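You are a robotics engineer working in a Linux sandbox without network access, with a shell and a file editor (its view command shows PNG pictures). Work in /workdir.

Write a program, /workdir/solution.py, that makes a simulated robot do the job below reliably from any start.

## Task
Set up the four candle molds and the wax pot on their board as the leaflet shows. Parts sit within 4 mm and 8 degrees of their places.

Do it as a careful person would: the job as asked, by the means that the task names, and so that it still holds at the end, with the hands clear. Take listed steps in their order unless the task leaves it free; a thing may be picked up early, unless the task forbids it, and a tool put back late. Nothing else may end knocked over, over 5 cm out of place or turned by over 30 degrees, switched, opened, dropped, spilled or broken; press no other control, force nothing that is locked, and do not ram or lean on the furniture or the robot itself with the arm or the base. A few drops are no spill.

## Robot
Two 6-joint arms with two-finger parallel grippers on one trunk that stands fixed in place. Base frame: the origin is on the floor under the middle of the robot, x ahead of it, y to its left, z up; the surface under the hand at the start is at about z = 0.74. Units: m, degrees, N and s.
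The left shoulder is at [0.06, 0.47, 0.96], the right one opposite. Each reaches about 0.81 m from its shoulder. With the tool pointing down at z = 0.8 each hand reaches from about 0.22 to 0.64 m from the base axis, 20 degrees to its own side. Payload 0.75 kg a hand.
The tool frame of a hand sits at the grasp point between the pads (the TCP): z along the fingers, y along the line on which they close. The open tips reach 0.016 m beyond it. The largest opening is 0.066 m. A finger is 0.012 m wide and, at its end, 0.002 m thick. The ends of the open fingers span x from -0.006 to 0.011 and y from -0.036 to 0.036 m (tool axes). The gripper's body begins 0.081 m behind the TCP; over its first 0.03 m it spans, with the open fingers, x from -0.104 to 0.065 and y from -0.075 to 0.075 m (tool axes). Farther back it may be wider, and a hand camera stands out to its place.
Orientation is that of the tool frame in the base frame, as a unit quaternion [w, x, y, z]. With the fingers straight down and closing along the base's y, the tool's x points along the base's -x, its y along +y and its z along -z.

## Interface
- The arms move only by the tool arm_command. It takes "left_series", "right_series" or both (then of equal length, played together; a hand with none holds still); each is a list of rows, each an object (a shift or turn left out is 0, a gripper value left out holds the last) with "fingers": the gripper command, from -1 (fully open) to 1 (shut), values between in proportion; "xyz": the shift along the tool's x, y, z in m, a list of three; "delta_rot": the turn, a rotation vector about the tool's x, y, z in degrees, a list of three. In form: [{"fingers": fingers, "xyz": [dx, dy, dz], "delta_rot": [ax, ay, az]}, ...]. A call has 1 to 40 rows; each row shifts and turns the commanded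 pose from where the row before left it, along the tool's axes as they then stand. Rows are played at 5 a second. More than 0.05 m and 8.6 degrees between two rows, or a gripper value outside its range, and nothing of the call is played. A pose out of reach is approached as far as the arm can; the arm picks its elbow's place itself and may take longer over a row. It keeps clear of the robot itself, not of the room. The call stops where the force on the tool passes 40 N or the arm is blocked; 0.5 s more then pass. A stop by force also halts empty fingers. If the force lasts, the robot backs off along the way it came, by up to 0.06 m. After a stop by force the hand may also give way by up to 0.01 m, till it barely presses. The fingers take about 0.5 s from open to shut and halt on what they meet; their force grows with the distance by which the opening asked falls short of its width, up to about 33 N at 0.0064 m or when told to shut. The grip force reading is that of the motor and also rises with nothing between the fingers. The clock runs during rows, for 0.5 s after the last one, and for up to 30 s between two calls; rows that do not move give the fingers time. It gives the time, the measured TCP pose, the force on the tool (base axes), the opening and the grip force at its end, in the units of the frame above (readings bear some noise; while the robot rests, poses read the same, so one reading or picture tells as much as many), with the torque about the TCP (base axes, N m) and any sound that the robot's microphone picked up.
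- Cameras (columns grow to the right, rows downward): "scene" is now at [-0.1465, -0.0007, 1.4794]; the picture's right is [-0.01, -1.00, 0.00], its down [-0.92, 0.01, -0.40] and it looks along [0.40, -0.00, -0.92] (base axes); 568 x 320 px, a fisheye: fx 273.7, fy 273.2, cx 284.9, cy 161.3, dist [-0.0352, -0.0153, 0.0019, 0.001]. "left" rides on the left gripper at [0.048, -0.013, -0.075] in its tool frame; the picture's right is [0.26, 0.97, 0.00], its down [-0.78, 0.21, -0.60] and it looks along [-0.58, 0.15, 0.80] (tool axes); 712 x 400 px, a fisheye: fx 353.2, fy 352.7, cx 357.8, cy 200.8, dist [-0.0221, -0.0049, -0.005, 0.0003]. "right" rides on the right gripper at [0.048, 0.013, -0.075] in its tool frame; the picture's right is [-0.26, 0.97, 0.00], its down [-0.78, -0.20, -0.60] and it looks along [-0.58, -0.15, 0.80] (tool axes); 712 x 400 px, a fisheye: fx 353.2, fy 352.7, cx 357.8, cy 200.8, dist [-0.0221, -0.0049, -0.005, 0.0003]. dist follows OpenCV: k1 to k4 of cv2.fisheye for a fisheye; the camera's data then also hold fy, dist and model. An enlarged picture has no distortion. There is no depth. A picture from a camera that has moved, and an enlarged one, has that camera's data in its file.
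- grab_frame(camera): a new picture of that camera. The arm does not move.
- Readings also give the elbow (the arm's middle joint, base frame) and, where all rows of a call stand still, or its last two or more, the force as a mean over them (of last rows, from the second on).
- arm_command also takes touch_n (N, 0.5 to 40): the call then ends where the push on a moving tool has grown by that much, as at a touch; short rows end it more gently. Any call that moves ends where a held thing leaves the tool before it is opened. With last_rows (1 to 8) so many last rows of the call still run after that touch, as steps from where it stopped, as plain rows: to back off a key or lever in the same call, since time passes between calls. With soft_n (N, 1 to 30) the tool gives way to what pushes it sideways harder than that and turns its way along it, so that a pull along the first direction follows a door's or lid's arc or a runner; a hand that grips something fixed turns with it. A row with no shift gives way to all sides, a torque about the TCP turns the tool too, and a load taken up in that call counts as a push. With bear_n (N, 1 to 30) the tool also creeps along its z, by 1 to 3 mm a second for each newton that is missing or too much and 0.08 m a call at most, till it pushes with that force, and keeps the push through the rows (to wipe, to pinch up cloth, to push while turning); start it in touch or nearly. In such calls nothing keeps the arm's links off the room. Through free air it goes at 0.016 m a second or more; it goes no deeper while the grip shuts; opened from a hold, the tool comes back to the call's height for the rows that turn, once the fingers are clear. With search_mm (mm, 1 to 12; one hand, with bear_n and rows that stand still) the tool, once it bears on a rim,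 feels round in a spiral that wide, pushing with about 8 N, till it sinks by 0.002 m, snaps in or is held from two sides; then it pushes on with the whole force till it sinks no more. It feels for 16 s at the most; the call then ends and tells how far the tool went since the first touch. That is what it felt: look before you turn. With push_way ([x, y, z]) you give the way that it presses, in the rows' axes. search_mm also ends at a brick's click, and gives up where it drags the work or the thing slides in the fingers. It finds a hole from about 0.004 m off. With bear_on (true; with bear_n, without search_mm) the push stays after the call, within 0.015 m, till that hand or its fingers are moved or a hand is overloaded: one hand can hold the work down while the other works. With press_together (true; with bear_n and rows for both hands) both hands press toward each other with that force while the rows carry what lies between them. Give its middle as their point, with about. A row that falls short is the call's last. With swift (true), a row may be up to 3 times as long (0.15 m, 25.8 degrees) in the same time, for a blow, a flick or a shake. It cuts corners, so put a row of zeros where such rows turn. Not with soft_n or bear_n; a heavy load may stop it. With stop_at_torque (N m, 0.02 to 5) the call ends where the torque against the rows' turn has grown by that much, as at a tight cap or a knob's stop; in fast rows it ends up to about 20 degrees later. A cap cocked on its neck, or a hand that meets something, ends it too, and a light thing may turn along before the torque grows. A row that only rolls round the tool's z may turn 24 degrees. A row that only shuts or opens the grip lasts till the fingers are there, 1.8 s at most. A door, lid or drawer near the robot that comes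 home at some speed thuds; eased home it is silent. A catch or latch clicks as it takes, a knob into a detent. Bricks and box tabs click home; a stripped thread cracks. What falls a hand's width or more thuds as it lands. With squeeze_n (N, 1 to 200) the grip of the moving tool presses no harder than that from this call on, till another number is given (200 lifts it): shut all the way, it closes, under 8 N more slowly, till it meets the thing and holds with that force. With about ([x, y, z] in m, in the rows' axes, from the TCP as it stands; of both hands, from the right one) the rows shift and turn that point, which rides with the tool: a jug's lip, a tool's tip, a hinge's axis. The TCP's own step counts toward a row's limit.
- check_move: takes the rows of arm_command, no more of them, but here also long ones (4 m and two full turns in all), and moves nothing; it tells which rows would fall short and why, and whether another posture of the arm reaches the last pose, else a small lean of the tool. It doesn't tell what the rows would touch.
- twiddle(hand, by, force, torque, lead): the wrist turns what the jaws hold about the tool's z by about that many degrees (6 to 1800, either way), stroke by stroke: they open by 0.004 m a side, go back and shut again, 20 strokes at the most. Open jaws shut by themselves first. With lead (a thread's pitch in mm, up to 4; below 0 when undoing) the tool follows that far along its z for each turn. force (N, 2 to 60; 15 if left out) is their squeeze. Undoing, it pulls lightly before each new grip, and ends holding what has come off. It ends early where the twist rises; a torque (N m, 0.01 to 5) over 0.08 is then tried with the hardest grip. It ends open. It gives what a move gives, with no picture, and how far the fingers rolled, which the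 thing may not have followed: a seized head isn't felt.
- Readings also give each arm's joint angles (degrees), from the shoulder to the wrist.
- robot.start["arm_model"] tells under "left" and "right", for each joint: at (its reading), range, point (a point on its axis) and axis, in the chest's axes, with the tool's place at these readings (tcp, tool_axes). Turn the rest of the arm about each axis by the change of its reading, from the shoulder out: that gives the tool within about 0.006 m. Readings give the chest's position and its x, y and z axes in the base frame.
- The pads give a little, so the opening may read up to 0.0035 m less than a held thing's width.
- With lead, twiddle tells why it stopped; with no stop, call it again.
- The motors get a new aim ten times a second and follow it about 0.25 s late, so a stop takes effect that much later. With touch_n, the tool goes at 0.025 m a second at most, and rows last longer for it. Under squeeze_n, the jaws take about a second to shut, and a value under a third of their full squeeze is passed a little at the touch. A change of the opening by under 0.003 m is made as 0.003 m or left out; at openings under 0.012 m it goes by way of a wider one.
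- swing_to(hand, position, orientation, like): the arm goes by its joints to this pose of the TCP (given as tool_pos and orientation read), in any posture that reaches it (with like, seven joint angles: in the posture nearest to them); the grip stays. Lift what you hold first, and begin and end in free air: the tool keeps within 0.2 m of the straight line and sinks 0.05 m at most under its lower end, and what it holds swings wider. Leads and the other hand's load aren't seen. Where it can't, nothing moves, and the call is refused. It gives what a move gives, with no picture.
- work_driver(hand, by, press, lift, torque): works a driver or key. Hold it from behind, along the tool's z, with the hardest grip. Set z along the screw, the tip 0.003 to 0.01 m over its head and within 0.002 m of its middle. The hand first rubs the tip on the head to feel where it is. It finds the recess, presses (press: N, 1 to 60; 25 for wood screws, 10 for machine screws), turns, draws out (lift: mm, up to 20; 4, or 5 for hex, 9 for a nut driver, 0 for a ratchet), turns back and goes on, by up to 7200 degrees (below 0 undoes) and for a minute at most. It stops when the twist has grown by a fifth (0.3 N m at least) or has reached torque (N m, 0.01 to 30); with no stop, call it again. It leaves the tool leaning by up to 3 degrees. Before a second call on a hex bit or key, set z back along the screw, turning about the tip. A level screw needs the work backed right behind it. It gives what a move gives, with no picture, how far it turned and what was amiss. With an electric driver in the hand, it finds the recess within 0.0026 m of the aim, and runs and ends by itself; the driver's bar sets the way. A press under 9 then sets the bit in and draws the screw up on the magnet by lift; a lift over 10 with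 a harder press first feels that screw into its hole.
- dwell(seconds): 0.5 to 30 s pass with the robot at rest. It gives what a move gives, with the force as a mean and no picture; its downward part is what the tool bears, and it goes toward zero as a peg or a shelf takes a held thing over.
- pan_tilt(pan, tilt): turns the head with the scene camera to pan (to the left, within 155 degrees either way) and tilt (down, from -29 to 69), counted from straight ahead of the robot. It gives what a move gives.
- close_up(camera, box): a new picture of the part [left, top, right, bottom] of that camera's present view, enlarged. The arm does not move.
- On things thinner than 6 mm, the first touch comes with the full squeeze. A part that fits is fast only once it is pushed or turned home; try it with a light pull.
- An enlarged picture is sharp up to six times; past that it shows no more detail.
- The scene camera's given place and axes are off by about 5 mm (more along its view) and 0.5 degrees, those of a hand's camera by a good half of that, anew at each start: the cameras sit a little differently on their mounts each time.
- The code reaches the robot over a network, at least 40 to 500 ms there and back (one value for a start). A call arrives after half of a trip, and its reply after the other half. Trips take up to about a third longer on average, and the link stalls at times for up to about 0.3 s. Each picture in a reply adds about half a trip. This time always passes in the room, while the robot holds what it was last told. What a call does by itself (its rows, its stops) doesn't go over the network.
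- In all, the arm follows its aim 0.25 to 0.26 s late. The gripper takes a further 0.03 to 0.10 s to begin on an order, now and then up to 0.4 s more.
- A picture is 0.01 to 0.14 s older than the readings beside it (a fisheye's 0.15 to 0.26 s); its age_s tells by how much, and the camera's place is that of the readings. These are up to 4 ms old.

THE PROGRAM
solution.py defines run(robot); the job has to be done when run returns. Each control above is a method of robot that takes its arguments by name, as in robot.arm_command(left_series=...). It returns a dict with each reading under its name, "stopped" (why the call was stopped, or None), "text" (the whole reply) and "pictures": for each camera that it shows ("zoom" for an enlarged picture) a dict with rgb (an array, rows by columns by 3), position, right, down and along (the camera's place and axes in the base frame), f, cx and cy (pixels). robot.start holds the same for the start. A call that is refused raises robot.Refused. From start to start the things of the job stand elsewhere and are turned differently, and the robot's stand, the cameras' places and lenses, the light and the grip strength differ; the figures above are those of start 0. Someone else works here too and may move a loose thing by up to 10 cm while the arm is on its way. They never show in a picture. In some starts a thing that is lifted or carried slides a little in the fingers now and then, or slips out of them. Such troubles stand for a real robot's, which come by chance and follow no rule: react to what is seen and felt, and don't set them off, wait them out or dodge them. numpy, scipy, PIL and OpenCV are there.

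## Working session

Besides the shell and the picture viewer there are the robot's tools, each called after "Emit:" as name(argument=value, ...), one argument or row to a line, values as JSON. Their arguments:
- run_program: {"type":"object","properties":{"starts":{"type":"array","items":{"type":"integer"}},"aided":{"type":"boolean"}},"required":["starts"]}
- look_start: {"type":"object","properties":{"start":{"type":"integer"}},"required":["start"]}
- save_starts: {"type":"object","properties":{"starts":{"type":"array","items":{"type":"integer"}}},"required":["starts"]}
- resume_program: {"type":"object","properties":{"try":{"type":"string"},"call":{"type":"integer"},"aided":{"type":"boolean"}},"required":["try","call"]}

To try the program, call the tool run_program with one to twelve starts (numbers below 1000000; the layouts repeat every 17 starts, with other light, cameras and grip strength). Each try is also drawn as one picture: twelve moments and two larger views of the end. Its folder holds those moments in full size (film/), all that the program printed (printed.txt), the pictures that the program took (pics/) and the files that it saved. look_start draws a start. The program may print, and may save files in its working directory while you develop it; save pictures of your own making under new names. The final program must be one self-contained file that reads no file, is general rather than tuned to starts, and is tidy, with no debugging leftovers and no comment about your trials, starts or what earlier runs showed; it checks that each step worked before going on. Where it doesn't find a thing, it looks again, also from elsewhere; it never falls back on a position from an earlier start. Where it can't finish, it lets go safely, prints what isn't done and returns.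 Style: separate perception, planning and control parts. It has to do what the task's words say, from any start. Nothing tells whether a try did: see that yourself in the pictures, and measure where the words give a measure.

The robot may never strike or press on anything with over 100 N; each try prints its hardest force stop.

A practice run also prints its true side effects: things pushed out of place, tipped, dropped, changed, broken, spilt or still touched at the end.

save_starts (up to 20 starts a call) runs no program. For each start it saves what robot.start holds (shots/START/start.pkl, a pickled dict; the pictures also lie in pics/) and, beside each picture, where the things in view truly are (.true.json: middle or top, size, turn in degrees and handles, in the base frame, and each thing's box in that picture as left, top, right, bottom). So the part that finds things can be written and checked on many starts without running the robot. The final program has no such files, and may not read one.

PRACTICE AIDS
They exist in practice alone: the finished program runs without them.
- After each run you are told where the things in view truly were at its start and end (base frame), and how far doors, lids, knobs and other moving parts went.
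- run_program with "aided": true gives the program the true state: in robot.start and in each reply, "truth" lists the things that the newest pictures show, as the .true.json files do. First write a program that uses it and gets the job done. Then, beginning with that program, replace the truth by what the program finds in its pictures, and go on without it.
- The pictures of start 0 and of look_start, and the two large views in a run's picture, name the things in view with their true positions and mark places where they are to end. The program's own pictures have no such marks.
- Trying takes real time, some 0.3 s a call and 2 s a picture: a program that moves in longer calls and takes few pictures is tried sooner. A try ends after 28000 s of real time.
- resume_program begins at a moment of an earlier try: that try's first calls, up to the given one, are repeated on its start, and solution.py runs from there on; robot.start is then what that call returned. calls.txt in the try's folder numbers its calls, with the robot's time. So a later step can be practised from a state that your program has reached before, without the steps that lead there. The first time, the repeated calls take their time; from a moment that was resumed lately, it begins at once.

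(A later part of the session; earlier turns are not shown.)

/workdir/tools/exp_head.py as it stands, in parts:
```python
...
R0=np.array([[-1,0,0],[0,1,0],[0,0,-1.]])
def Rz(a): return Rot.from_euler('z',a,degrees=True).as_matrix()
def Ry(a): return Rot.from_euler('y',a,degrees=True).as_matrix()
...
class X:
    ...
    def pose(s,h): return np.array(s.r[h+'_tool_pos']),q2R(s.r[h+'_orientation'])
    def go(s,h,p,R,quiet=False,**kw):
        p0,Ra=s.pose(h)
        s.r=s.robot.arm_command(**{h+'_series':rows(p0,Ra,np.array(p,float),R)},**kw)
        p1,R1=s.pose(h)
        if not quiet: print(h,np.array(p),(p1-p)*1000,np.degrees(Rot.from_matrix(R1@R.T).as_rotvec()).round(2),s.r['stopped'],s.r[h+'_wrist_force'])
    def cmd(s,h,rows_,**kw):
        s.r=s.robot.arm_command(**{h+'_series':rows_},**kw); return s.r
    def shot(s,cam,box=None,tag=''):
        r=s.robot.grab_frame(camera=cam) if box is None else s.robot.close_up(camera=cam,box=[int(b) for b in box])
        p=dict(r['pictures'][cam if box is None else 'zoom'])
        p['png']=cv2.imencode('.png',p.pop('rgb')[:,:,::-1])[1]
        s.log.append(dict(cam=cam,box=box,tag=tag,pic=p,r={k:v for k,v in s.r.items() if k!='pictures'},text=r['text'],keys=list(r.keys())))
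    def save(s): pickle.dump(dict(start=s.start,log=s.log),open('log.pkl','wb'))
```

```bash
cd /workdir; d=$(ls -d runs/* | tail -1); ls $d $d/pics; cat $d/printed.txt
```

```text
runs/005_start1:
calls.txt
film
film.png
log.pkl
pics
printed.txt
solution.py

runs/005_start1/pics:
000_left.json
000_left.png
000_right.json
000_right.png
000_scene.json
000_scene.png
065_left.json
065_left.png
066_zoom.json
066_zoom.png
067_zoom.json
067_zoom.png
068_zoom.json
068_zoom.png
/workdir/runs/005_start1 ['.link', 'solution.py', 'printed.txt', 'pics']
right [ 0.3 -0.4  1. ] [3.3 2.5 1.9] [0.11 0.57 0.  ] None [3.7, 1.3, 1.0]
left [0.45 0.1  0.92] [-2.   1.8  0.6] [ 0.11  0.34 -0.23] None [-5.4, 4.9, -1.4]
zero rows
5.2 [0.4483, 0.1011, 0.9209] [-0.002, 0.003, 1.0, 0.0] [-5.2, 5.0, -1.5]
6.3 [0.4483, 0.101, 0.9209] [-0.002, 0.003, 1.0, 0.0] [-5.5, 4.7, -2.2]
7.5 [0.4484, 0.1009, 0.9209] [-0.002, 0.003, 1.0, 0.0] [-5.3, 4.3, -1.3]
axis 0 1
8.6 [-0.  -0.1 -0. ] [0. 0. 0.] [-4.7, 4.7, -1.0] [43.5, 39.9, 0.0, 56.1, 0.2, 84.2, 43.1]
9.7 [-0.1 -0.3  0.1] [ 0.    0.   -0.11] [0.5, 1.2, -0.1] [43.5, 39.9, 0.0, 56.0, 0.2, 84.2, 43.2]
10.9 [ 0.6 -0.9  0.1] [ 0.    0.   -0.11] [1.8, -1.4, 1.0] [43.6, 39.9, 0.0, 56.1, 0.2, 84.2, 43.3]
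12.0 [ 1.  -1.2  0.2] [ 0.    0.11 -0.11] [2.3, -2.5, 0.6] [43.6, 39.9, 0.0, 56.1, 0.2, 84.2, 43.3]
13.1 [ 1.9 -1.6  0.9] [ 0.    0.11 -0.11] [3.0, -2.9, 0.8] [43.7, 39.9, 0.0, 56.2, 0.2, 84.2, 43.4]
14.3 [ 3.3 -0.9  3.8] [-0.34  0.34 -0.12] [3.6, -3.9, -0.1] [43.8, 39.9, 0.0, 56.7, 0.2, 84.0, 43.5]
15.4 [ 3.8 -0.1  5. ] [-0.46  0.46 -0.12] [3.1, -3.9, 0.6] [43.8, 39.9, 0.0, 57.0, 0.2, 83.8, 43.5]
16.5 [ 5.8 -0.   8.4] [-0.57  0.69 -0.12] [5.8, -4.6, 0.4] [43.9, 39.9, 0.0, 57.7, 0.2, 83.5, 43.6]
axis 0 -1
17.6 [ 0.1  0.  -0.1] [0. 0. 0.] [0.6, -1.2, -0.3] [43.9, 39.9, 0.0, 57.7, 0.2, 83.5, 43.6]
18.7 [-0.6 -0.4 -1.3] [ 0.11 -0.11  0.  ] [-3.1, 2.2, -0.7] [43.9, 39.9, 0.0, 57.4, 0.2, 83.6, 43.6]
19.8 [-0.7 -0.5 -1.7] [ 0.11 -0.11  0.  ] [-3.1, 3.4, -1.9] [43.9, 39.9, 0.0, 57.4, 0.3, 83.6, 43.6]
20.9 [-1.  -1.  -2.7] [ 0.23 -0.12  0.  ] [-4.0, 4.0, -2.4] [43.9, 39.9, 0.0, 57.2, 0.3, 83.8, 43.6]
22.1 [-2.4 -1.4 -5.8] [ 0.34 -0.46  0.  ] [-4.1, 4.0, -2.2] [43.8, 39.9, 0.0, 56.6, 0.3, 84.0, 43.6]
23.2 [-2.9 -1.8 -7.6] [ 0.57 -0.57  0.  ] [-5.6, 4.4, -1.5] [43.8, 39.9, 0.0, 56.3, 0.3, 84.2, 43.6]
24.3 [-3.9 -1.8 -8.7] [ 0.69 -0.57  0.  ] [-5.2, 5.3, -1.1] [43.7, 39.9, 0.0, 56.0, 0.3, 84.3, 43.5]
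25.4 [-4.6 -1.9 -9.2] [ 0.69 -0.57  0.  ] [-5.9, 5.5, -0.7] [43.7, 40.1, 0.0, 55.7, 0.3, 84.5, 43.4]
axis 1 1
26.5 [-0.4 -0.3 -0.7] [0. 0. 0.] [-5.8, 5.4, -0.9] [43.6, 40.1, 0.0, 55.4, 0.3, 84.6, 43.4]
27.6 [-0.8  0.  -0.6] [0. 0. 0.] [-1.1, 0.9, 0.5] [43.6, 40.1, 0.0, 55.4, 0.3, 84.6, 43.3]
28.7 [-1.7  1.3 -0.6] [0. 0. 0.] [2.1, -1.8, 2.2] [43.5, 40.2, 0.0, 55.4, 0.3, 84.6, 43.2]
29.8 [-1.4  2.3  2.3] [-0.23  0.12 -0.  ] [3.0, -3.4, 2.1] [43.4, 40.2, 0.0, 56.0, 0.3, 84.3, 43.1]
30.9 [-1.8  3.1  2.5] [-0.23  0.11 -0.12] [2.6, -3.1, 1.6] [43.3, 40.2, 0.0, 56.0, 0.3, 84.3, 43.1]
32.0 [-2.4  4.3  3.8] [-0.34  0.12 -0.12] [3.1, -2.8, 0.4] [43.2, 40.2, 0.0, 56.2, 0.3, 84.2, 43.0]
33.1 [-1.9  5.2  5.8] [-0.46  0.34 -0.12] [4.0, -4.3, 1.5] [43.1, 40.1, 0.0, 56.6, 0.3, 84.1, 42.9]
34.3 [-2.5  6.4  5.9] [-0.57  0.46 -0.12] [4.7, -4.3, 0.6] [43.0, 40.1, 0.0, 56.7, 0.3, 84.1, 42.8]
axis 1 -1
35.4 [0.  0.2 0. ] [0. 0. 0.] [4.5, -4.0, -0.4] [43.0, 40.1, 0.0, 56.7, 0.3, 84.1, 42.8]
36.5 [ 0.   0.2 -0.1] [0. 0. 0.] [3.7, -2.2, 0.9] [43.0, 40.1, 0.0, 56.8, 0.3, 84.0, 42.8]
37.6 [ 0.1  0.2 -0.1] [0. 0. 0.] [-0.2, -0.5, -0.2] [43.0, 40.1, 0.0, 56.8, 0.3, 84.0, 42.8]
38.7 [-0.1  0.  -0.4] [0. 0. 0.] [-4.1, 3.6, -1.1] [43.0, 40.1, 0.0, 56.7, 0.3, 84.0, 42.8]
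39.8 [-0.3 -2.9 -5.5] [ 0.46 -0.46  0.12] [-5.5, 5.9, -0.8] [43.2, 40.1, 0.0, 55.7, 0.3, 84.5, 42.9]
40.9 [-0.3 -3.  -5.6] [ 0.46 -0.46  0.12] [-3.8, 4.7, -0.3] [43.2, 40.1, 0.0, 55.7, 0.3, 84.6, 42.9]
42.0 [-1.  -3.5 -5.5] [ 0.57 -0.46  0.12] [-5.7, 5.4, -0.7] [43.2, 40.2, 0.0, 55.4, 0.3, 84.6, 42.9]
43.1 [-0.6 -4.7 -5.4] [ 0.57 -0.46  0.12] [-5.1, 5.7, -1.0] [43.3, 40.3, 0.0, 55.3, 0.3, 84.6, 43.0]
axis 2 1
44.3 [-0.  -0.1  0. ] [0. 0. 0.] [-2.4, 2.7, 0.5] [43.3, 40.3, 0.0, 55.3, 0.3, 84.6, 43.0]
45.4 [0.2 0.3 0.8] [-0.11  0.11 -0.  ] [-5.0, 4.9, 0.1] [43.3, 40.4, 0.0, 55.3, 0.3, 84.6, 43.0]
46.5 [-0.   0.   2.6] [-0.23  0.12 -0.  ] [-4.8, 4.5, -0.5] [43.3, 40.6, 0.0, 55.2, 0.3, 84.6, 43.0]
47.5 [-0.5 -0.5  2.8] [0. 0. 0.] [0.5, 1.5, 1.2] [43.3, 40.7, 0.0, 55.2, 0.3, 84.4, 43.0]
48.6 [-0.8 -0.7  3.3] [ 0.11 -0.11  0.  ] [2.3, -1.3, 1.8] [43.3, 40.7, 0.0, 55.3, 0.3, 84.1, 43.0]
49.8 [-0.9 -0.8  3.6] [ 0.11 -0.11  0.  ] [0.3, -1.1, 1.6] [43.3, 40.7, 0.0, 55.4, 0.3, 84.0, 43.0]
50.9 [-0.1 -1.4  4. ] [ 0.11 -0.11  0.  ] [0.9, -0.8, 1.0] [43.4, 40.7, 0.0, 55.4, 0.3, 84.0, 43.1]
52.0 [-0.3 -1.7  4.5] [ 0.11 -0.11  0.  ] [1.4, -0.9, 1.4] [43.4, 40.7, 0.0, 55.5, 0.3, 83.8, 43.1]
axis 2 -1
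53.1 [0.2 0.  0.6] [0. 0. 0.] [2.3, -1.3, 2.0] [43.4, 40.7, 0.0, 55.6, 0.3, 83.8, 43.1]
54.3 [0.4 0.1 0.8] [-0.11  0.11 -0.  ] [-5.4, 4.8, -0.3] [43.4, 40.7, 0.0, 55.6, 0.3, 83.8, 43.1]
55.4 [0.4 0.1 0.8] [-0.11  0.11 -0.  ] [-2.4, 2.8, 0.1] [43.4, 40.7, 0.0, 55.6, 0.3, 83.8, 43.1]
56.5 [0.9 0.8 1. ] [-0.23  0.23 -0.  ] [-5.6, 5.1, -0.9] [43.4, 40.8, 0.0, 55.5, 0.3, 84.1, 43.1]
57.6 [1.  0.8 0.9] [-0.34  0.23 -0.  ] [-3.6, 2.8, -1.6] [43.4, 40.8, 0.0, 55.5, 0.3, 84.2, 43.1]
58.8 [ 0.7  0.7 -0.4] [-0.34  0.23 -0.  ] [-5.1, 5.2, -0.5] [43.4, 40.8, 0.0, 55.2, 0.3, 84.5, 43.1]
59.9 [ 0.6  0.6 -0.6] [-0.34  0.23 -0.  ] [-2.1, 0.1, -1.0] [43.4, 40.8, 0.0, 55.2, 0.3, 84.5, 43.1]
61.0 [ 0.8  0.8 -0.6] [-0.34  0.34 -0.  ] [-2.3, 2.2, -0.7] [43.4, 40.8, 0.0, 55.2, 0.3, 84.6, 43.1]
t: 61.0
left_tool_pos: [0.45, 0.0997, 0.9172]
left_orientation: [-0.005, 0.002, 1.0, 0.001]
left_wrist_force: [-2.3, 2.2, -0.7]
left_moment: [-0.11, -0.11, 0.01]
left_width: 0.0661
left_gripper_force: 0.0
left_joint angles: [43.4, 40.8, 0.0, 55.2, 0.3, 84.6, 43.1]
left_elbow: [0.2348, 0.304, 1.1479]
right_tool_pos: [0.3019, -0.3987, 1.0014]
right_orientation: [0.0, -0.001, 1.0, 0.004]
right_wrist_force: [0.5, 1.0, -0.1]
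right_moment: [-0.01, 0.01, -0.01]
right_width: 0.0661
right_gripper_force: 0.0
right_joint angles: [16.2, -19.1, 0.0, 121.0, 0.4, 78.0, 16.0]
right_elbow: [0.0199, -0.4821, 1.2628]
left joints allow a turn about the tool's z of: [210.0, -130.0]
chest position: [0.0001, 0.0001, 0.96]
chest axes: [[1.0, 0.0, 0.0], [0.0, 1.0, 0.0], [0.0, 0.0, 1.0]]
head pan, tilt: [-1.4, 47.9]
taken ['stopped', 'text', 'taken', 'pictures'] {'position': array([0.4015, 0.0866, 0.9927]), 'right': array([-0.2516,  0.9678,  0.0059]), 'down': array([0.7833, 0.2   , 0.5886]), 'along': array([ 0.5684,  0.1527, -0.8084]), 'f': 353.2, 'cx': 357.8, 'cy': 200.8, 'fy': 352.7, 'dist': array([-0.0221, -0.0049, -0.005 ,  0.0003]), 'model': 'fisheye', 'age_s': 0.197}
1.33 times; it has an f, cx and cy of its own ['stopped', 'text', '1.33 times; it has an f, cx and cy of its own', 'pictures'] {'position': array([0.4015, 0.0866, 0.9928]), 'right': array([-0.2516,  0.9678,  0.0058]), 'down': array([0.7833, 0.2001, 0.5886]), 'along': array([ 0.5685,  0.1526, -0.8084]), 'f': 471.5, 'cx': 360.2, 'cy': 357.8, 'age_s': 0.173}
0.47 times; it has an f, cx and cy of its own ['stopped', 'text', '0.47 times; it has an f, cx and cy of its own', 'pictures'] {'position': array([0.4015, 0.0865, 0.9929]), 'right': array([-0.2516,  0.9678,  0.0057]), 'down': array([0.7832, 0.2001, 0.5887]), 'along': array([ 0.5686,  0.1526, -0.8083]), 'f': 166.0, 'cx': 355.9, 'cy': 355.9, 'age_s': 0.192}
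3.01 times; it has an f, cx and cy of its own ['stopped', 'text', '3.01 times; it has an f, cx and cy of its own', 'pictures'] {'position': array([0.4015, 0.0865, 0.9929]), 'right': array([-0.2516,  0.9678,  0.0056]), 'down': array([0.7831, 0.2002, 0.5887]), 'along': array([ 0.5686,  0.1525, -0.8083]), 'f': 1064.6, 'cx': 362.8, 'cy': 714.2, 'age_s': 0.198}
```

```bash
cd /workdir; cat >> tools/exp_head.py <<'EOF'
CAMP={'left':np.array([0.048,-0.013,-0.075]),'right':np.array([0.048,0.013,-0.075])}
CAMR={'left':np.array([[0.26,0.97,0],[-0.78,0.21,-0.6],[-0.58,0.15,0.8]]).T,'right':np.array([[-0.26,0.97,0],[-0.78,-0.2,-0.6],[-0.58,-0.15,0.8]]).T}
def look(x,h,T,dist,yaw=0,tilt=0,half=(200,90),tag='',up=14,safe=0.95):
    R=Rz(yaw)@Ry(-tilt)@R0
    d=R@CAMR[h]@np.array([0,-np.sin(np.radians(up)),np.cos(np.radians(up))])
    p=np.array(T)-d*dist-R@CAMP[h]
    p0,Ra=x.pose(h)
    if np.linalg.norm((p-p0)[:2])>0.09 and min(p[2],p0[2])<safe:
        x.go(h,[p0[0],p0[1],max(safe,p0[2])],Ra,quiet=True); x.go(h,[p[0],p[1],max(safe,p[2])],R,quiet=True)
    x.go(h,p,R)
    x.cmd(h,[{}])
    v=200-353*np.radians(up)
    for hf in half:
        t=max(0,v-hf)
        x.shot(h,[357-hf,t,357+hf,t+2*hf],tag=tag)
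EOF
cat tools/exp_head.py > solution.py; cat >> solution.py <<'EOF'
def run(robot):
    x=X(robot)
    x.go('right',[0.3,-0.45,1.0],R0)
    P=[0.508,0.11,0.774]
    for yaw,tilt,dist in ((0,0,0.16),(-45,0,0.16),(-90,0,0.16),(-135,10,0.16),(-90,30,0.18),(-30,35,0.18)):
        look(x,'left',P,dist,yaw,tilt,tag='pillar')
    for yaw,tilt,dist in ((0,0,0.3),(-45,0,0.3),(-90,0,0.3)):
        look(x,'left',[0.503,-0.0,0.774],dist,yaw,tilt,half=(200,),tag='board')
    for yaw,tilt,dist in ((0,0,0.17),(-50,0,0.17),(-90,25,0.19)):
        look(x,'left',[0.354,0.15,0.752],dist,yaw,tilt,half=(110,),tag='collar')
    for yaw,tilt,dist in ((0,0,0.17),(-50,25,0.19)):
        look(x,'left',[0.393,-0.047,0.748],dist,yaw,tilt,half=(90,),tag='seal')
    for yaw,tilt,dist in ((-16,0,0.23),(-60,0,0.24),(25,10,0.25)):
        look(x,'left',[0.479,0.322,0.80],dist,yaw,tilt,half=(190,),tag='rack')
    for yaw,tilt,dist in ((0,0,0.21),(-60,20,0.24)):
        look(x,'left',[0.349,0.328,0.80],dist,yaw,tilt,half=(120,),tag='longpin')
    for yaw,tilt,dist in ((-90,0,0.22),(-50,0,0.23)):
        look(x,'left',[0.604,0.271,0.75],dist,yaw,tilt,half=(80,),tag='bridge')
    x.go('left',[0.5,0.3,1.0],R0);x.go('left',[0.3,0.45,1.0],R0)
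    for yaw,tilt,dist in ((0,0,0.3),(45,0,0.3),(90,0,0.3)):
        look(x,'right',[0.503,-0.06,0.774],dist,yaw,tilt,half=(200,),tag='board')
    for yaw,tilt,dist in ((0,0,0.17),(70,0,0.17)):
        look(x,'right',[0.5,-0.15,0.774],dist,yaw,tilt,half=(200,),tag='pockets')
    for yaw,tilt,dist in ((0,0,0.2),(60,20,0.22)):
        look(x,'right',[0.405,-0.131,0.77],dist,yaw,tilt,half=(90,),tag='pin')
    for yaw,tilt,dist in ((0,0,0.16),(70,0,0.16),(0,35,0.19)):
        look(x,'right',[0.349,-0.451,0.75],dist,yaw,tilt,half=(90,),tag='bar')
    for yaw,tilt,dist in ((0,-10,0.16),(40,25,0.19)):
        look(x,'right',[0.488,-0.562,0.77],dist,yaw,tilt,half=(90,),tag='mold')
    for yaw,tilt,dist in ((0,-5,0.2),(-50,20,0.22),(40,20,0.22)):
        look(x,'right',[0.385,-0.355,0.78],dist,yaw,tilt,half=(120,),tag='pot')
    x.go('right',[0.3,-0.45,1.0],R0)
    x.shot('scene',[140,130,300,240],tag='scene');x.shot('scene',[220,130,360,240],tag='scene');x.shot('scene',[280,130,440,240],tag='scene')
    x.save()
EOF
```

```text
(no output)
```

Emit:
run_program(
  starts=[1],
)

```text
start 1: the program ran to its end; ended at 200 s after 147 calls; force stops 0; side effects: none; picture: runs/006_start1/film.png
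truly, at the start (base frame, m): mold board middle [0.503, -0.039, 0.757], turned -92.0 degrees; floor seal middle [0.393, -0.047, 0.748], turned -55.0 degrees; side panel middle [0.496, 0.382, 0.794], turned -16.0 degrees; side panel middle [0.485, 0.342, 0.794], turned -16.0 degrees; side panel middle [0.473, 0.302, 0.794], turned -16.0 degrees; side panel middle [0.461, 0.261, 0.794], turned -16.0 degrees; clamp collar middle [0.354, 0.15, 0.752], turned 56.0 degrees; long bridge middle [0.604, 0.271, 0.749], turned -76.0 degrees; long wick pin middle [0.349, 0.328, 0.801], turned -116.0 degrees; votive mold middle [0.607, -0.304, 0.765], turned 132.0 degrees; short wick pin middle [0.312, 0.017, 0.78], turned 155.0 degrees; wick bar middle [0.386, -0.234, 0.749], turned -146.0 degrees; votive mold middle [0.488, -0.562, 0.765], turned -113.0 degrees; short wick pin middle [0.405, -0.131, 0.78], turned -47.0 degrees; wick bar middle [0.349, -0.451, 0.749], turned 83.0 degrees; votive mold middle [0.512, -0.306, 0.765], turned -113.0 degrees
truly, at the end (base frame, m): mold board middle [0.503, -0.039, 0.757], turned -92.0 degrees; floor seal middle [0.393, -0.047, 0.748], turned -55.0 degrees; side panel middle [0.496, 0.382, 0.794], turned -16.0 degrees; side panel middle [0.485, 0.342, 0.794], turned -16.0 degrees; side panel middle [0.473, 0.302, 0.794], turned -16.0 degrees; side panel middle [0.461, 0.261, 0.794], turned -16.0 degrees; clamp collar middle [0.354, 0.15, 0.752], turned 56.0 degrees; long bridge middle [0.604, 0.271, 0.749], turned -76.0 degrees; long wick pin middle [0.349, 0.328, 0.801], turned -116.0 degrees; votive mold middle [0.607, -0.304, 0.765], turned 132.0 degrees; short wick pin middle [0.312, 0.017, 0.78], turned 155.0 degrees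; wick bar middle [0.386, -0.234, 0.749], turned -146.0 degrees; votive mold middle [0.488, -0.562, 0.765], turned -113.0 degrees; short wick pin middle [0.405, -0.131, 0.78], turned -47.0 degrees; wick bar middle [0.349, -0.451, 0.749], turned 83.0 degrees; votive mold middle [0.512, -0.306, 0.765], turned -113.0 degrees
 0.8289] [ -4.4445   2.7998 -14.0374] [1.09 0.98 0.37] None [4.1, -6.2, -2.1]
left [0.44   0.324  0.9369] [ 1.5861 -1.1345  3.8804] [-0.27 -0.31 -0.33] None [0.0, -0.9, 2.1]
left [0.4497 0.3533 0.9461] [-3.3781  1.4886 -6.9335] [0.47 1.05 0.25] None [1.9, -0.2, 0.1]
left [0.4184 0.282  0.9451] [-0.6407  4.3291 -1.5832] [ 0.43  0.34 -0.26] None [-0.3, 0.0, -2.6]
left [0.3184 0.3211 0.9185] [-3.3448  0.5956  7.1082] [-0.34 -0.34  0.23] None [0.5, -0.5, 1.3]
left [0.2959 0.4004 0.923 ] [ 0.4524  1.1861 -3.7319] [ 0.2   0.59 -0.12] None [3.0, -0.7, -0.9]
left [0.5962 0.3053 0.8777] [-0.257   3.2041 -4.7057] [0.49 0.97 0.16] None [9.2, -3.7, -0.1]
left [0.5728 0.2945 0.8869] [ 0.9833 -0.9874 -3.7196] [ 0.3   0.11 -0.93] None [9.5, -2.4, -0.6]
left [0.5 0.3 1. ] [ 2.1 -2.8  2.6] [-0.23 -0.92  0.23] None [6.9, -3.1, 0.7]
left [0.3  0.45 1.  ] [-1.8 -0.9  2.5] [-0.57 -0.92  0.11] None [3.3, -0.4, 0.7]
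right [ 0.4388 -0.0439  0.9754] [-3.2783 -3.548  -5.7169] [-0.69  0.23  0.11] None [-3.5, -2.7, 0.0]
right [ 0.4462 -0.094   0.9754] [  0.53    -2.0067 -13.2169] [-1.01  0.95 -0.44] None [8.3, 7.4, 1.9]
right [ 0.4869 -0.1242  0.9754] [-2.252  -0.6783 12.7831] [ 1.13 -0.97  0.  ] None [-7.7, -5.5, -3.0]
right [ 0.4844 -0.1465  0.8556] [-0.1077  3.7828  5.8637] [ 0.46 -0.23  0.34] None [0.8, 1.2, 2.6]
right [ 0.4914 -0.1634  0.8556] [ 0.038  -1.251  -7.2363] [-0.46  0.66 -0.2 ] None [2.9, 2.5, 0.1]
right [ 0.3782 -0.1246  0.8793] [ 0.4145  2.568  15.4221] [ 0.8  -1.38 -0.34] None [1.2, 0.1, 1.8]
right [ 0.3598 -0.1925  0.8783] [ 2.3059  1.2486 -8.3742] [-0.89  0.89 -0.01] None [4.0, 3.2, -0.9]
right [ 0.3371 -0.4485  0.8224] [-0.5484 -1.8456  1.6776] [-0.34 -0.11 -0.23] None [0.7, -0.3, 2.3]
right [ 0.3426 -0.4613  0.8224] [-1.6544  2.2662 -0.0224] [-0.13  0.19 -0.11] None [-4.3, -0.2, 0.1]
right [ 0.2727 -0.4455  0.8187] [19.0953 -2.9604  1.9669] [-5.12  7.54 16.62] None [1.6, 0.2, -0.5]
right [ 0.4889 -0.5595  0.8434] [-198.0045  108.6544  -22.9801] [  1.52 -36.86  17.38] None [-0.2, 1.3, 0.1]
right [ 0.4361 -0.5984  0.8509] [ 4.6245 -4.6582  4.1626] [-0.4  -0.26  0.51] None [0.5, 0.5, 2.7]
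right [ 0.3678 -0.3486  0.8912] [5.3883 1.368  4.7009] [-0.25 -0.3  -0.45] None [0.0, 0.1, 1.9]
right [ 0.3426 -0.2915  0.8883] [-3.0246 -2.2305 -3.8742] [ 0.28  0.42 -0.19] None [-2.6, -3.0, -0.9]
right [ 0.3215 -0.3974  0.8883] [-0.4695  1.6754  3.2258] [ 0.19 -0.18  0.41] None [0.1, -0.1, 2.1]
right [ 0.3  -0.45  1.  ] [-2.4  0.1 -3.3] [0.   0.46 0.  ] None [-2.1, -0.2, -2.4]
```

```bash
cd /workdir; d=$(ls -d runs/* | tail -1); echo $d; cat > tools/lg.py <<'EOF'
import pickle,cv2,numpy as np
def load(d):
    L=pickle.load(open(d+'/log.pkl','rb'))
    for l in L['log']:
        l['pic']['rgb']=cv2.imdecode(l['pic']['png'],1)[:,:,::-1].copy()
    return L
def sheet(ims,out,cols=2,w=None,labels=None):
    if w: ims=[cv2.resize(i,(w,int(i.shape[0]*w/i.shape[1])),interpolation=cv2.INTER_AREA if w<i.shape[1] else cv2.INTER_CUBIC) for i in ims]
    H=max(i.shape[0] for i in ims);W=max(i.shape[1] for i in ims)
    m=np.zeros((H*((len(ims)+cols-1)//cols),W*cols,3),np.uint8)
    for k,i in enumerate(ims):
        i=np.ascontiguousarray(i).copy()
        if labels: cv2.putText(i,str(labels[k]),(3,14),0,0.5,(255,255,0),1)
        m[(k//cols)*H:(k//cols)*H+i.shape[0],(k%cols)*W:(k%cols)*W+i.shape[1]]=i
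    cv2.imwrite(out,m[:,:,::-1])
def show(L,idx,out,cols=2,w=None,gamma=1):
    sheet([(255*(L['log'][i]['pic']['rgb']/255.)**gamma).astype(np.uint8) for i in idx],out,cols,w,[f"{i} {L['log'][i]['tag']}" for i in idx])
EOF
cd tools; python3 -c "
from lg import *
L=load('../$d')
print([(i,l['tag']) for i,l in enumerate(L['log'])])
show(L,[1,5,9,11],'../view/a.png',gamma=0.7)
"
```

```text
runs/006_start1
[(0, 'pillar'), (1, 'pillar'), (2, 'pillar'), (3, 'pillar'), (4, 'pillar'), (5, 'pillar'), (6, 'pillar'), (7, 'pillar'), (8, 'pillar'), (9, 'pillar'), (10, 'pillar'), (11, 'pillar'), (12, 'board'), (13, 'board'), (14, 'board'), (15, 'collar'), (16, 'collar'), (17, 'collar'), (18, 'seal'), (19, 'seal'), (20, 'rack'), (21, 'rack'), (22, 'rack'), (23, 'longpin'), (24, 'longpin'), (25, 'bridge'), (26, 'bridge'), (27, 'board'), (28, 'board'), (29, 'board'), (30, 'pockets'), (31, 'pockets'), (32, 'pin'), (33, 'pin'), (34, 'bar'), (35, 'bar'), (36, 'bar'), (37, 'mold'), (38, 'mold'), (39, 'pot'), (40, 'pot'), (41, 'pot'), (42, 'scene'), (43, 'scene'), (44, 'scene')]
```

View /workdir/view/a.png

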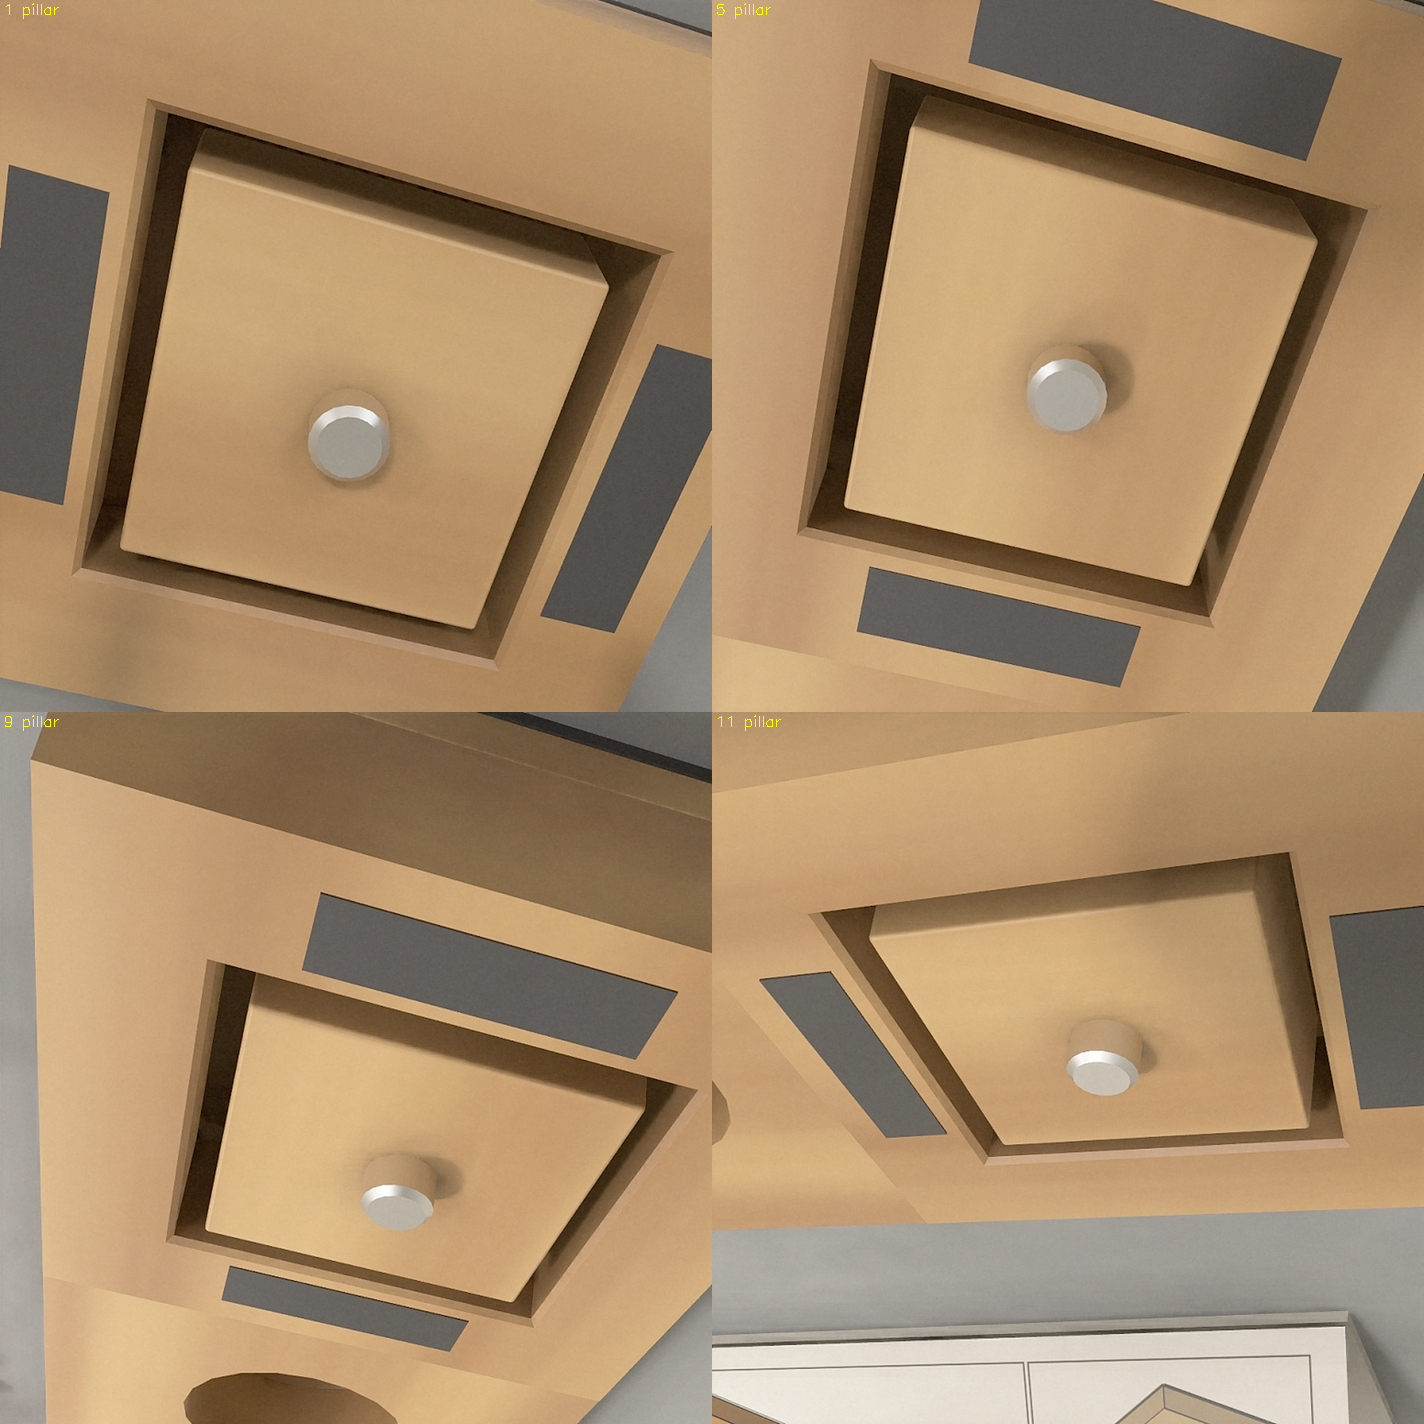

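```bash
cd /workdir/tools; python3 -c "
from lg import *
L=load('../runs/006_start1')
show(L,[15,17,18,19,25,26,34,36,23],'../view/a.png',cols=3,w=520,gamma=0.7)
show(L,[20,21,22,32,33,38,39,40,30],'../view/b.png',cols=3,w=520,gamma=0.7)
"
```

```text
(no output)
```

View /workdir/view/a.png

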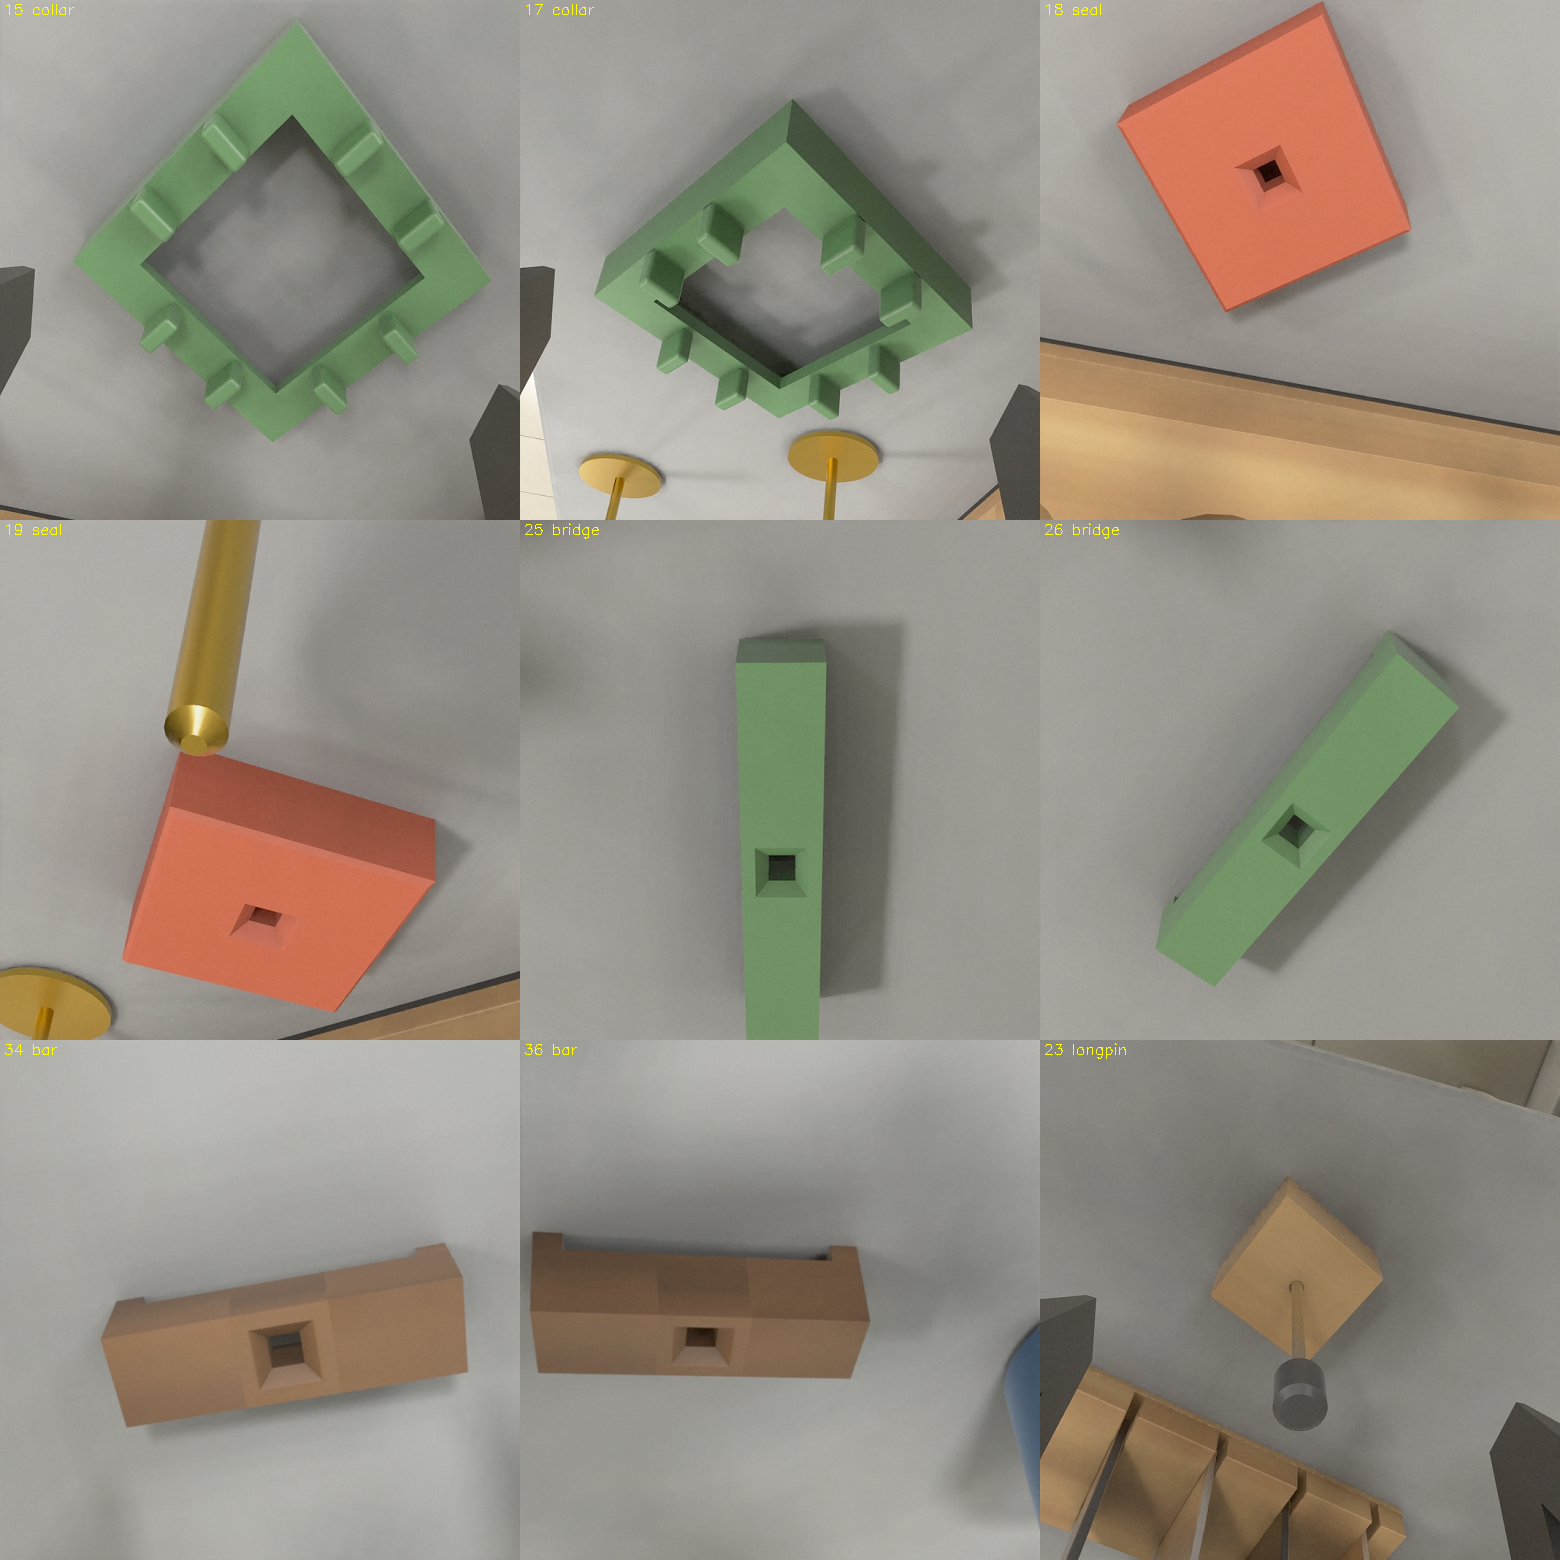

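View /workdir/view/b.png

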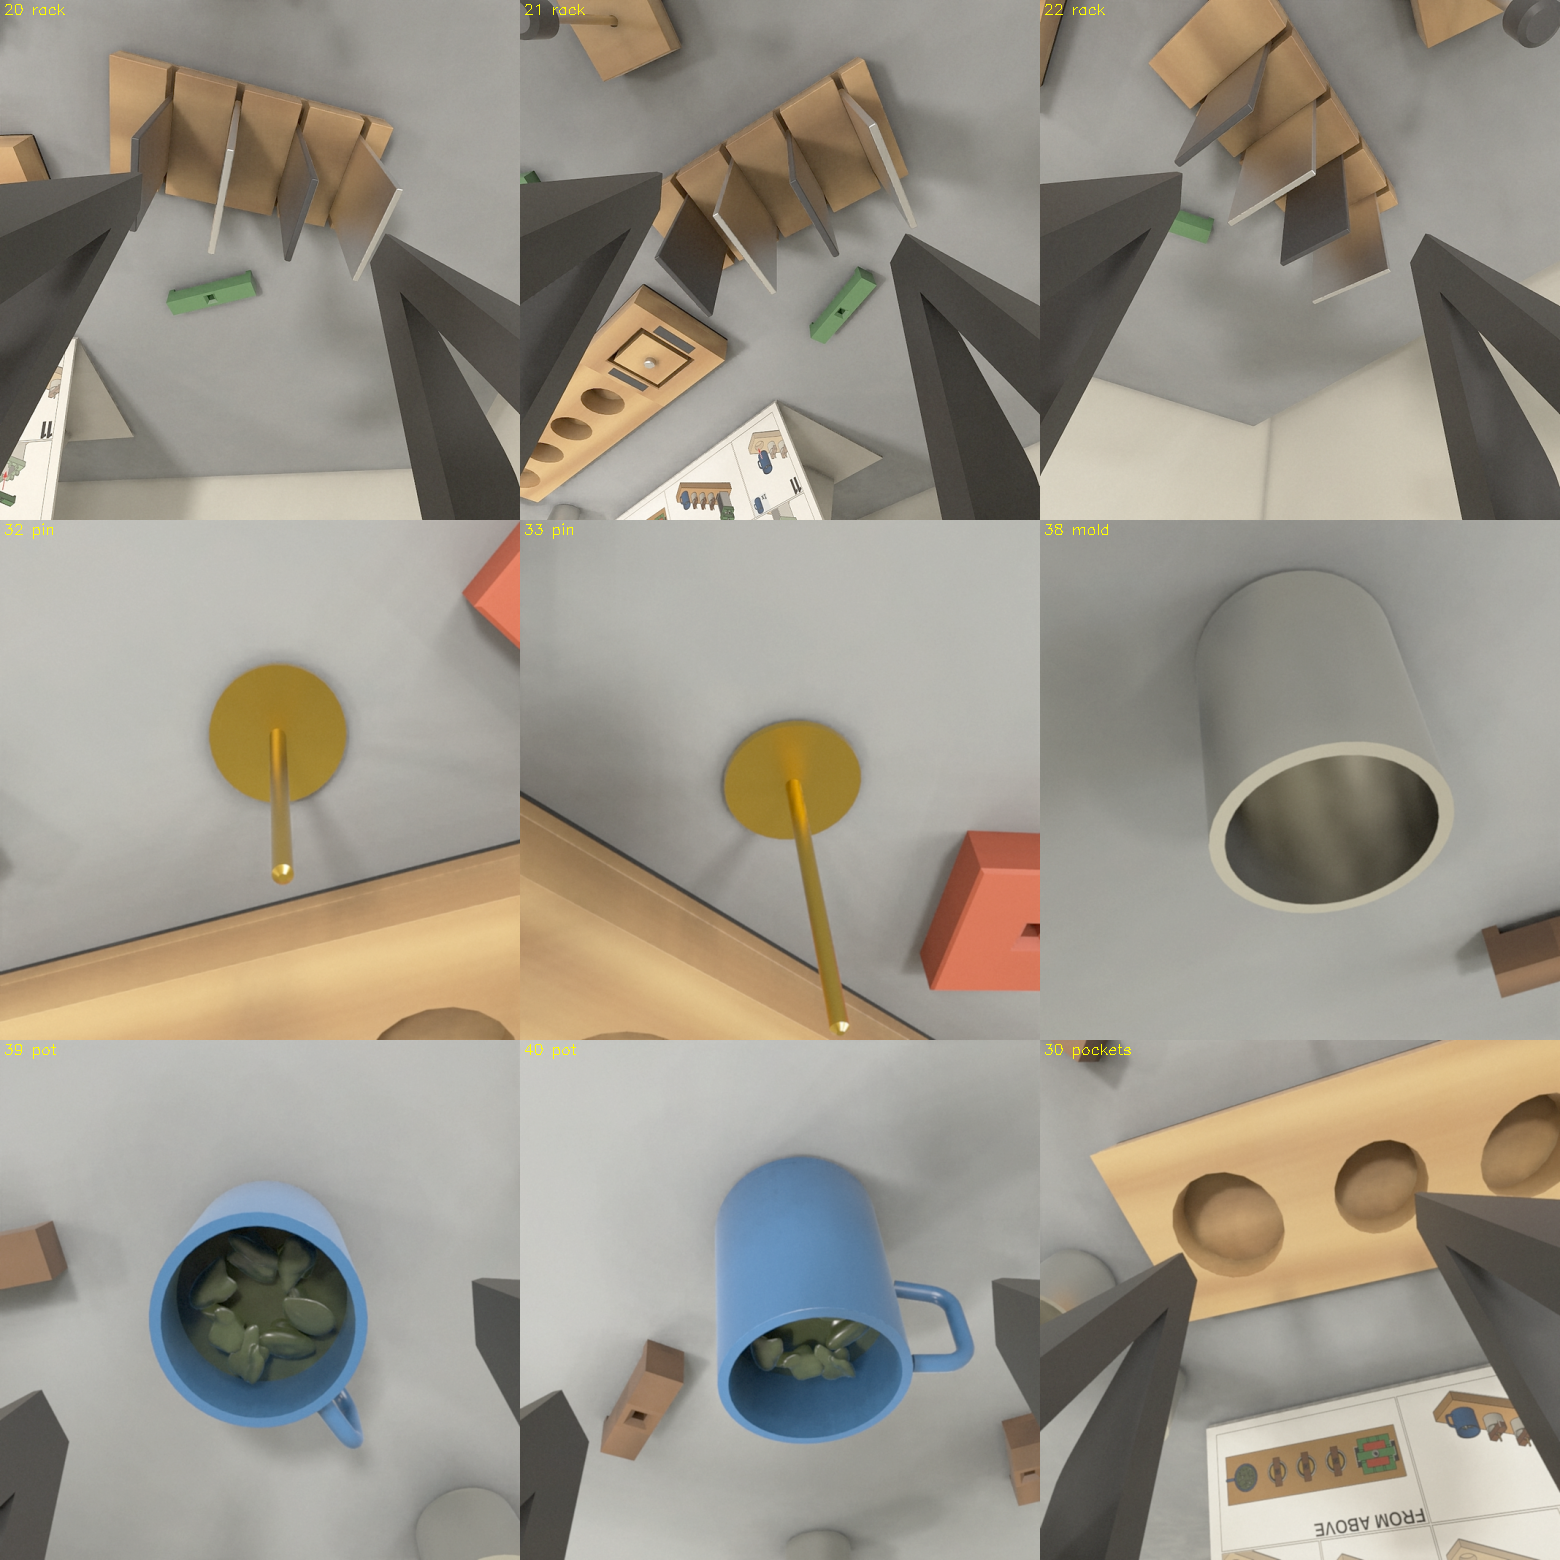

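```bash
cd /workdir; cat tools/exp_head.py > solution.py; cat >> solution.py <<'EOF'
def fish(p,P):
    v=np.array([p['right'],p['down'],p['along']])@(np.array(P)-p['position'])
    r=np.hypot(v[0],v[1]);th=np.arctan2(r,v[2]);k=p['dist'];td=th*(1+k[0]*th**2+k[1]*th**4+k[2]*th**6+k[3]*th**8)
    return np.array([p['cx']+p['f']*td*v[0]/r,p['cy']+p['fy']*td*v[1]/r])
def run(robot):
    x=X(robot)
    x.go('left',[0.3,0.45,1.0],R0)
    P=np.array([0.42,-0.15,1.05])
    r=robot.pan_tilt(pan=-15,tilt=33); print(r['text'])
    sc=robot.grab_frame(camera='scene')['pictures']['scene']
    v=P+[0,0,0.06]-sc['position'];v/=np.linalg.norm(v)
    az=np.degrees(np.arctan2(v[1],v[0]));el=np.degrees(np.arcsin(-v[2]))
    print(az,el)
    for roll in (0,-90,-45,90,170):
        R=Rz(az)@Ry(el)@Rz(roll)@R0
        if roll==90: x.go('right',P,Rz(az)@Ry(el)@R0)
        if roll==170: R=Rz(az)@Ry(el)@Rz(170)@R0
        x.go('right',P,R); print(x.r['right_joint angles'])
        for f in (-1,1):
            x.cmd('right',[{'fingers':f}]*4)
            c=fish(sc,P-R[:,2]*0.08)
            x.shot('scene',[c[0]-62,c[1]-62,c[0]+62,c[1]+62],tag=f'grip {roll} {f}')
    x.go('right',P,Rz(az+80)@Ry(0)@R0)
    x.go('right',[0.45,-0.45,0.95],R0)
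    x.go('right',[0.45,-0.45,1.1],Ry(-60)@R0)
    x.go('left',[0.45,0.45,1.1],Ry(-60)@R0)
    for h in ('left','right'):
        for f in (-1,-0.5,0,0.5,0.85,1):
            r=x.cmd(h,[{'fingers':f}]*5); print(h,f,r[h+'_width'],r[h+'_gripper_force'])
            x.shot(h,[156,0,556,400],tag=f'own {h} {f}')
            if f in(-1,1): x.shot(h,tag='fish')
    x.save()
EOF
```

```text
(no output)
```

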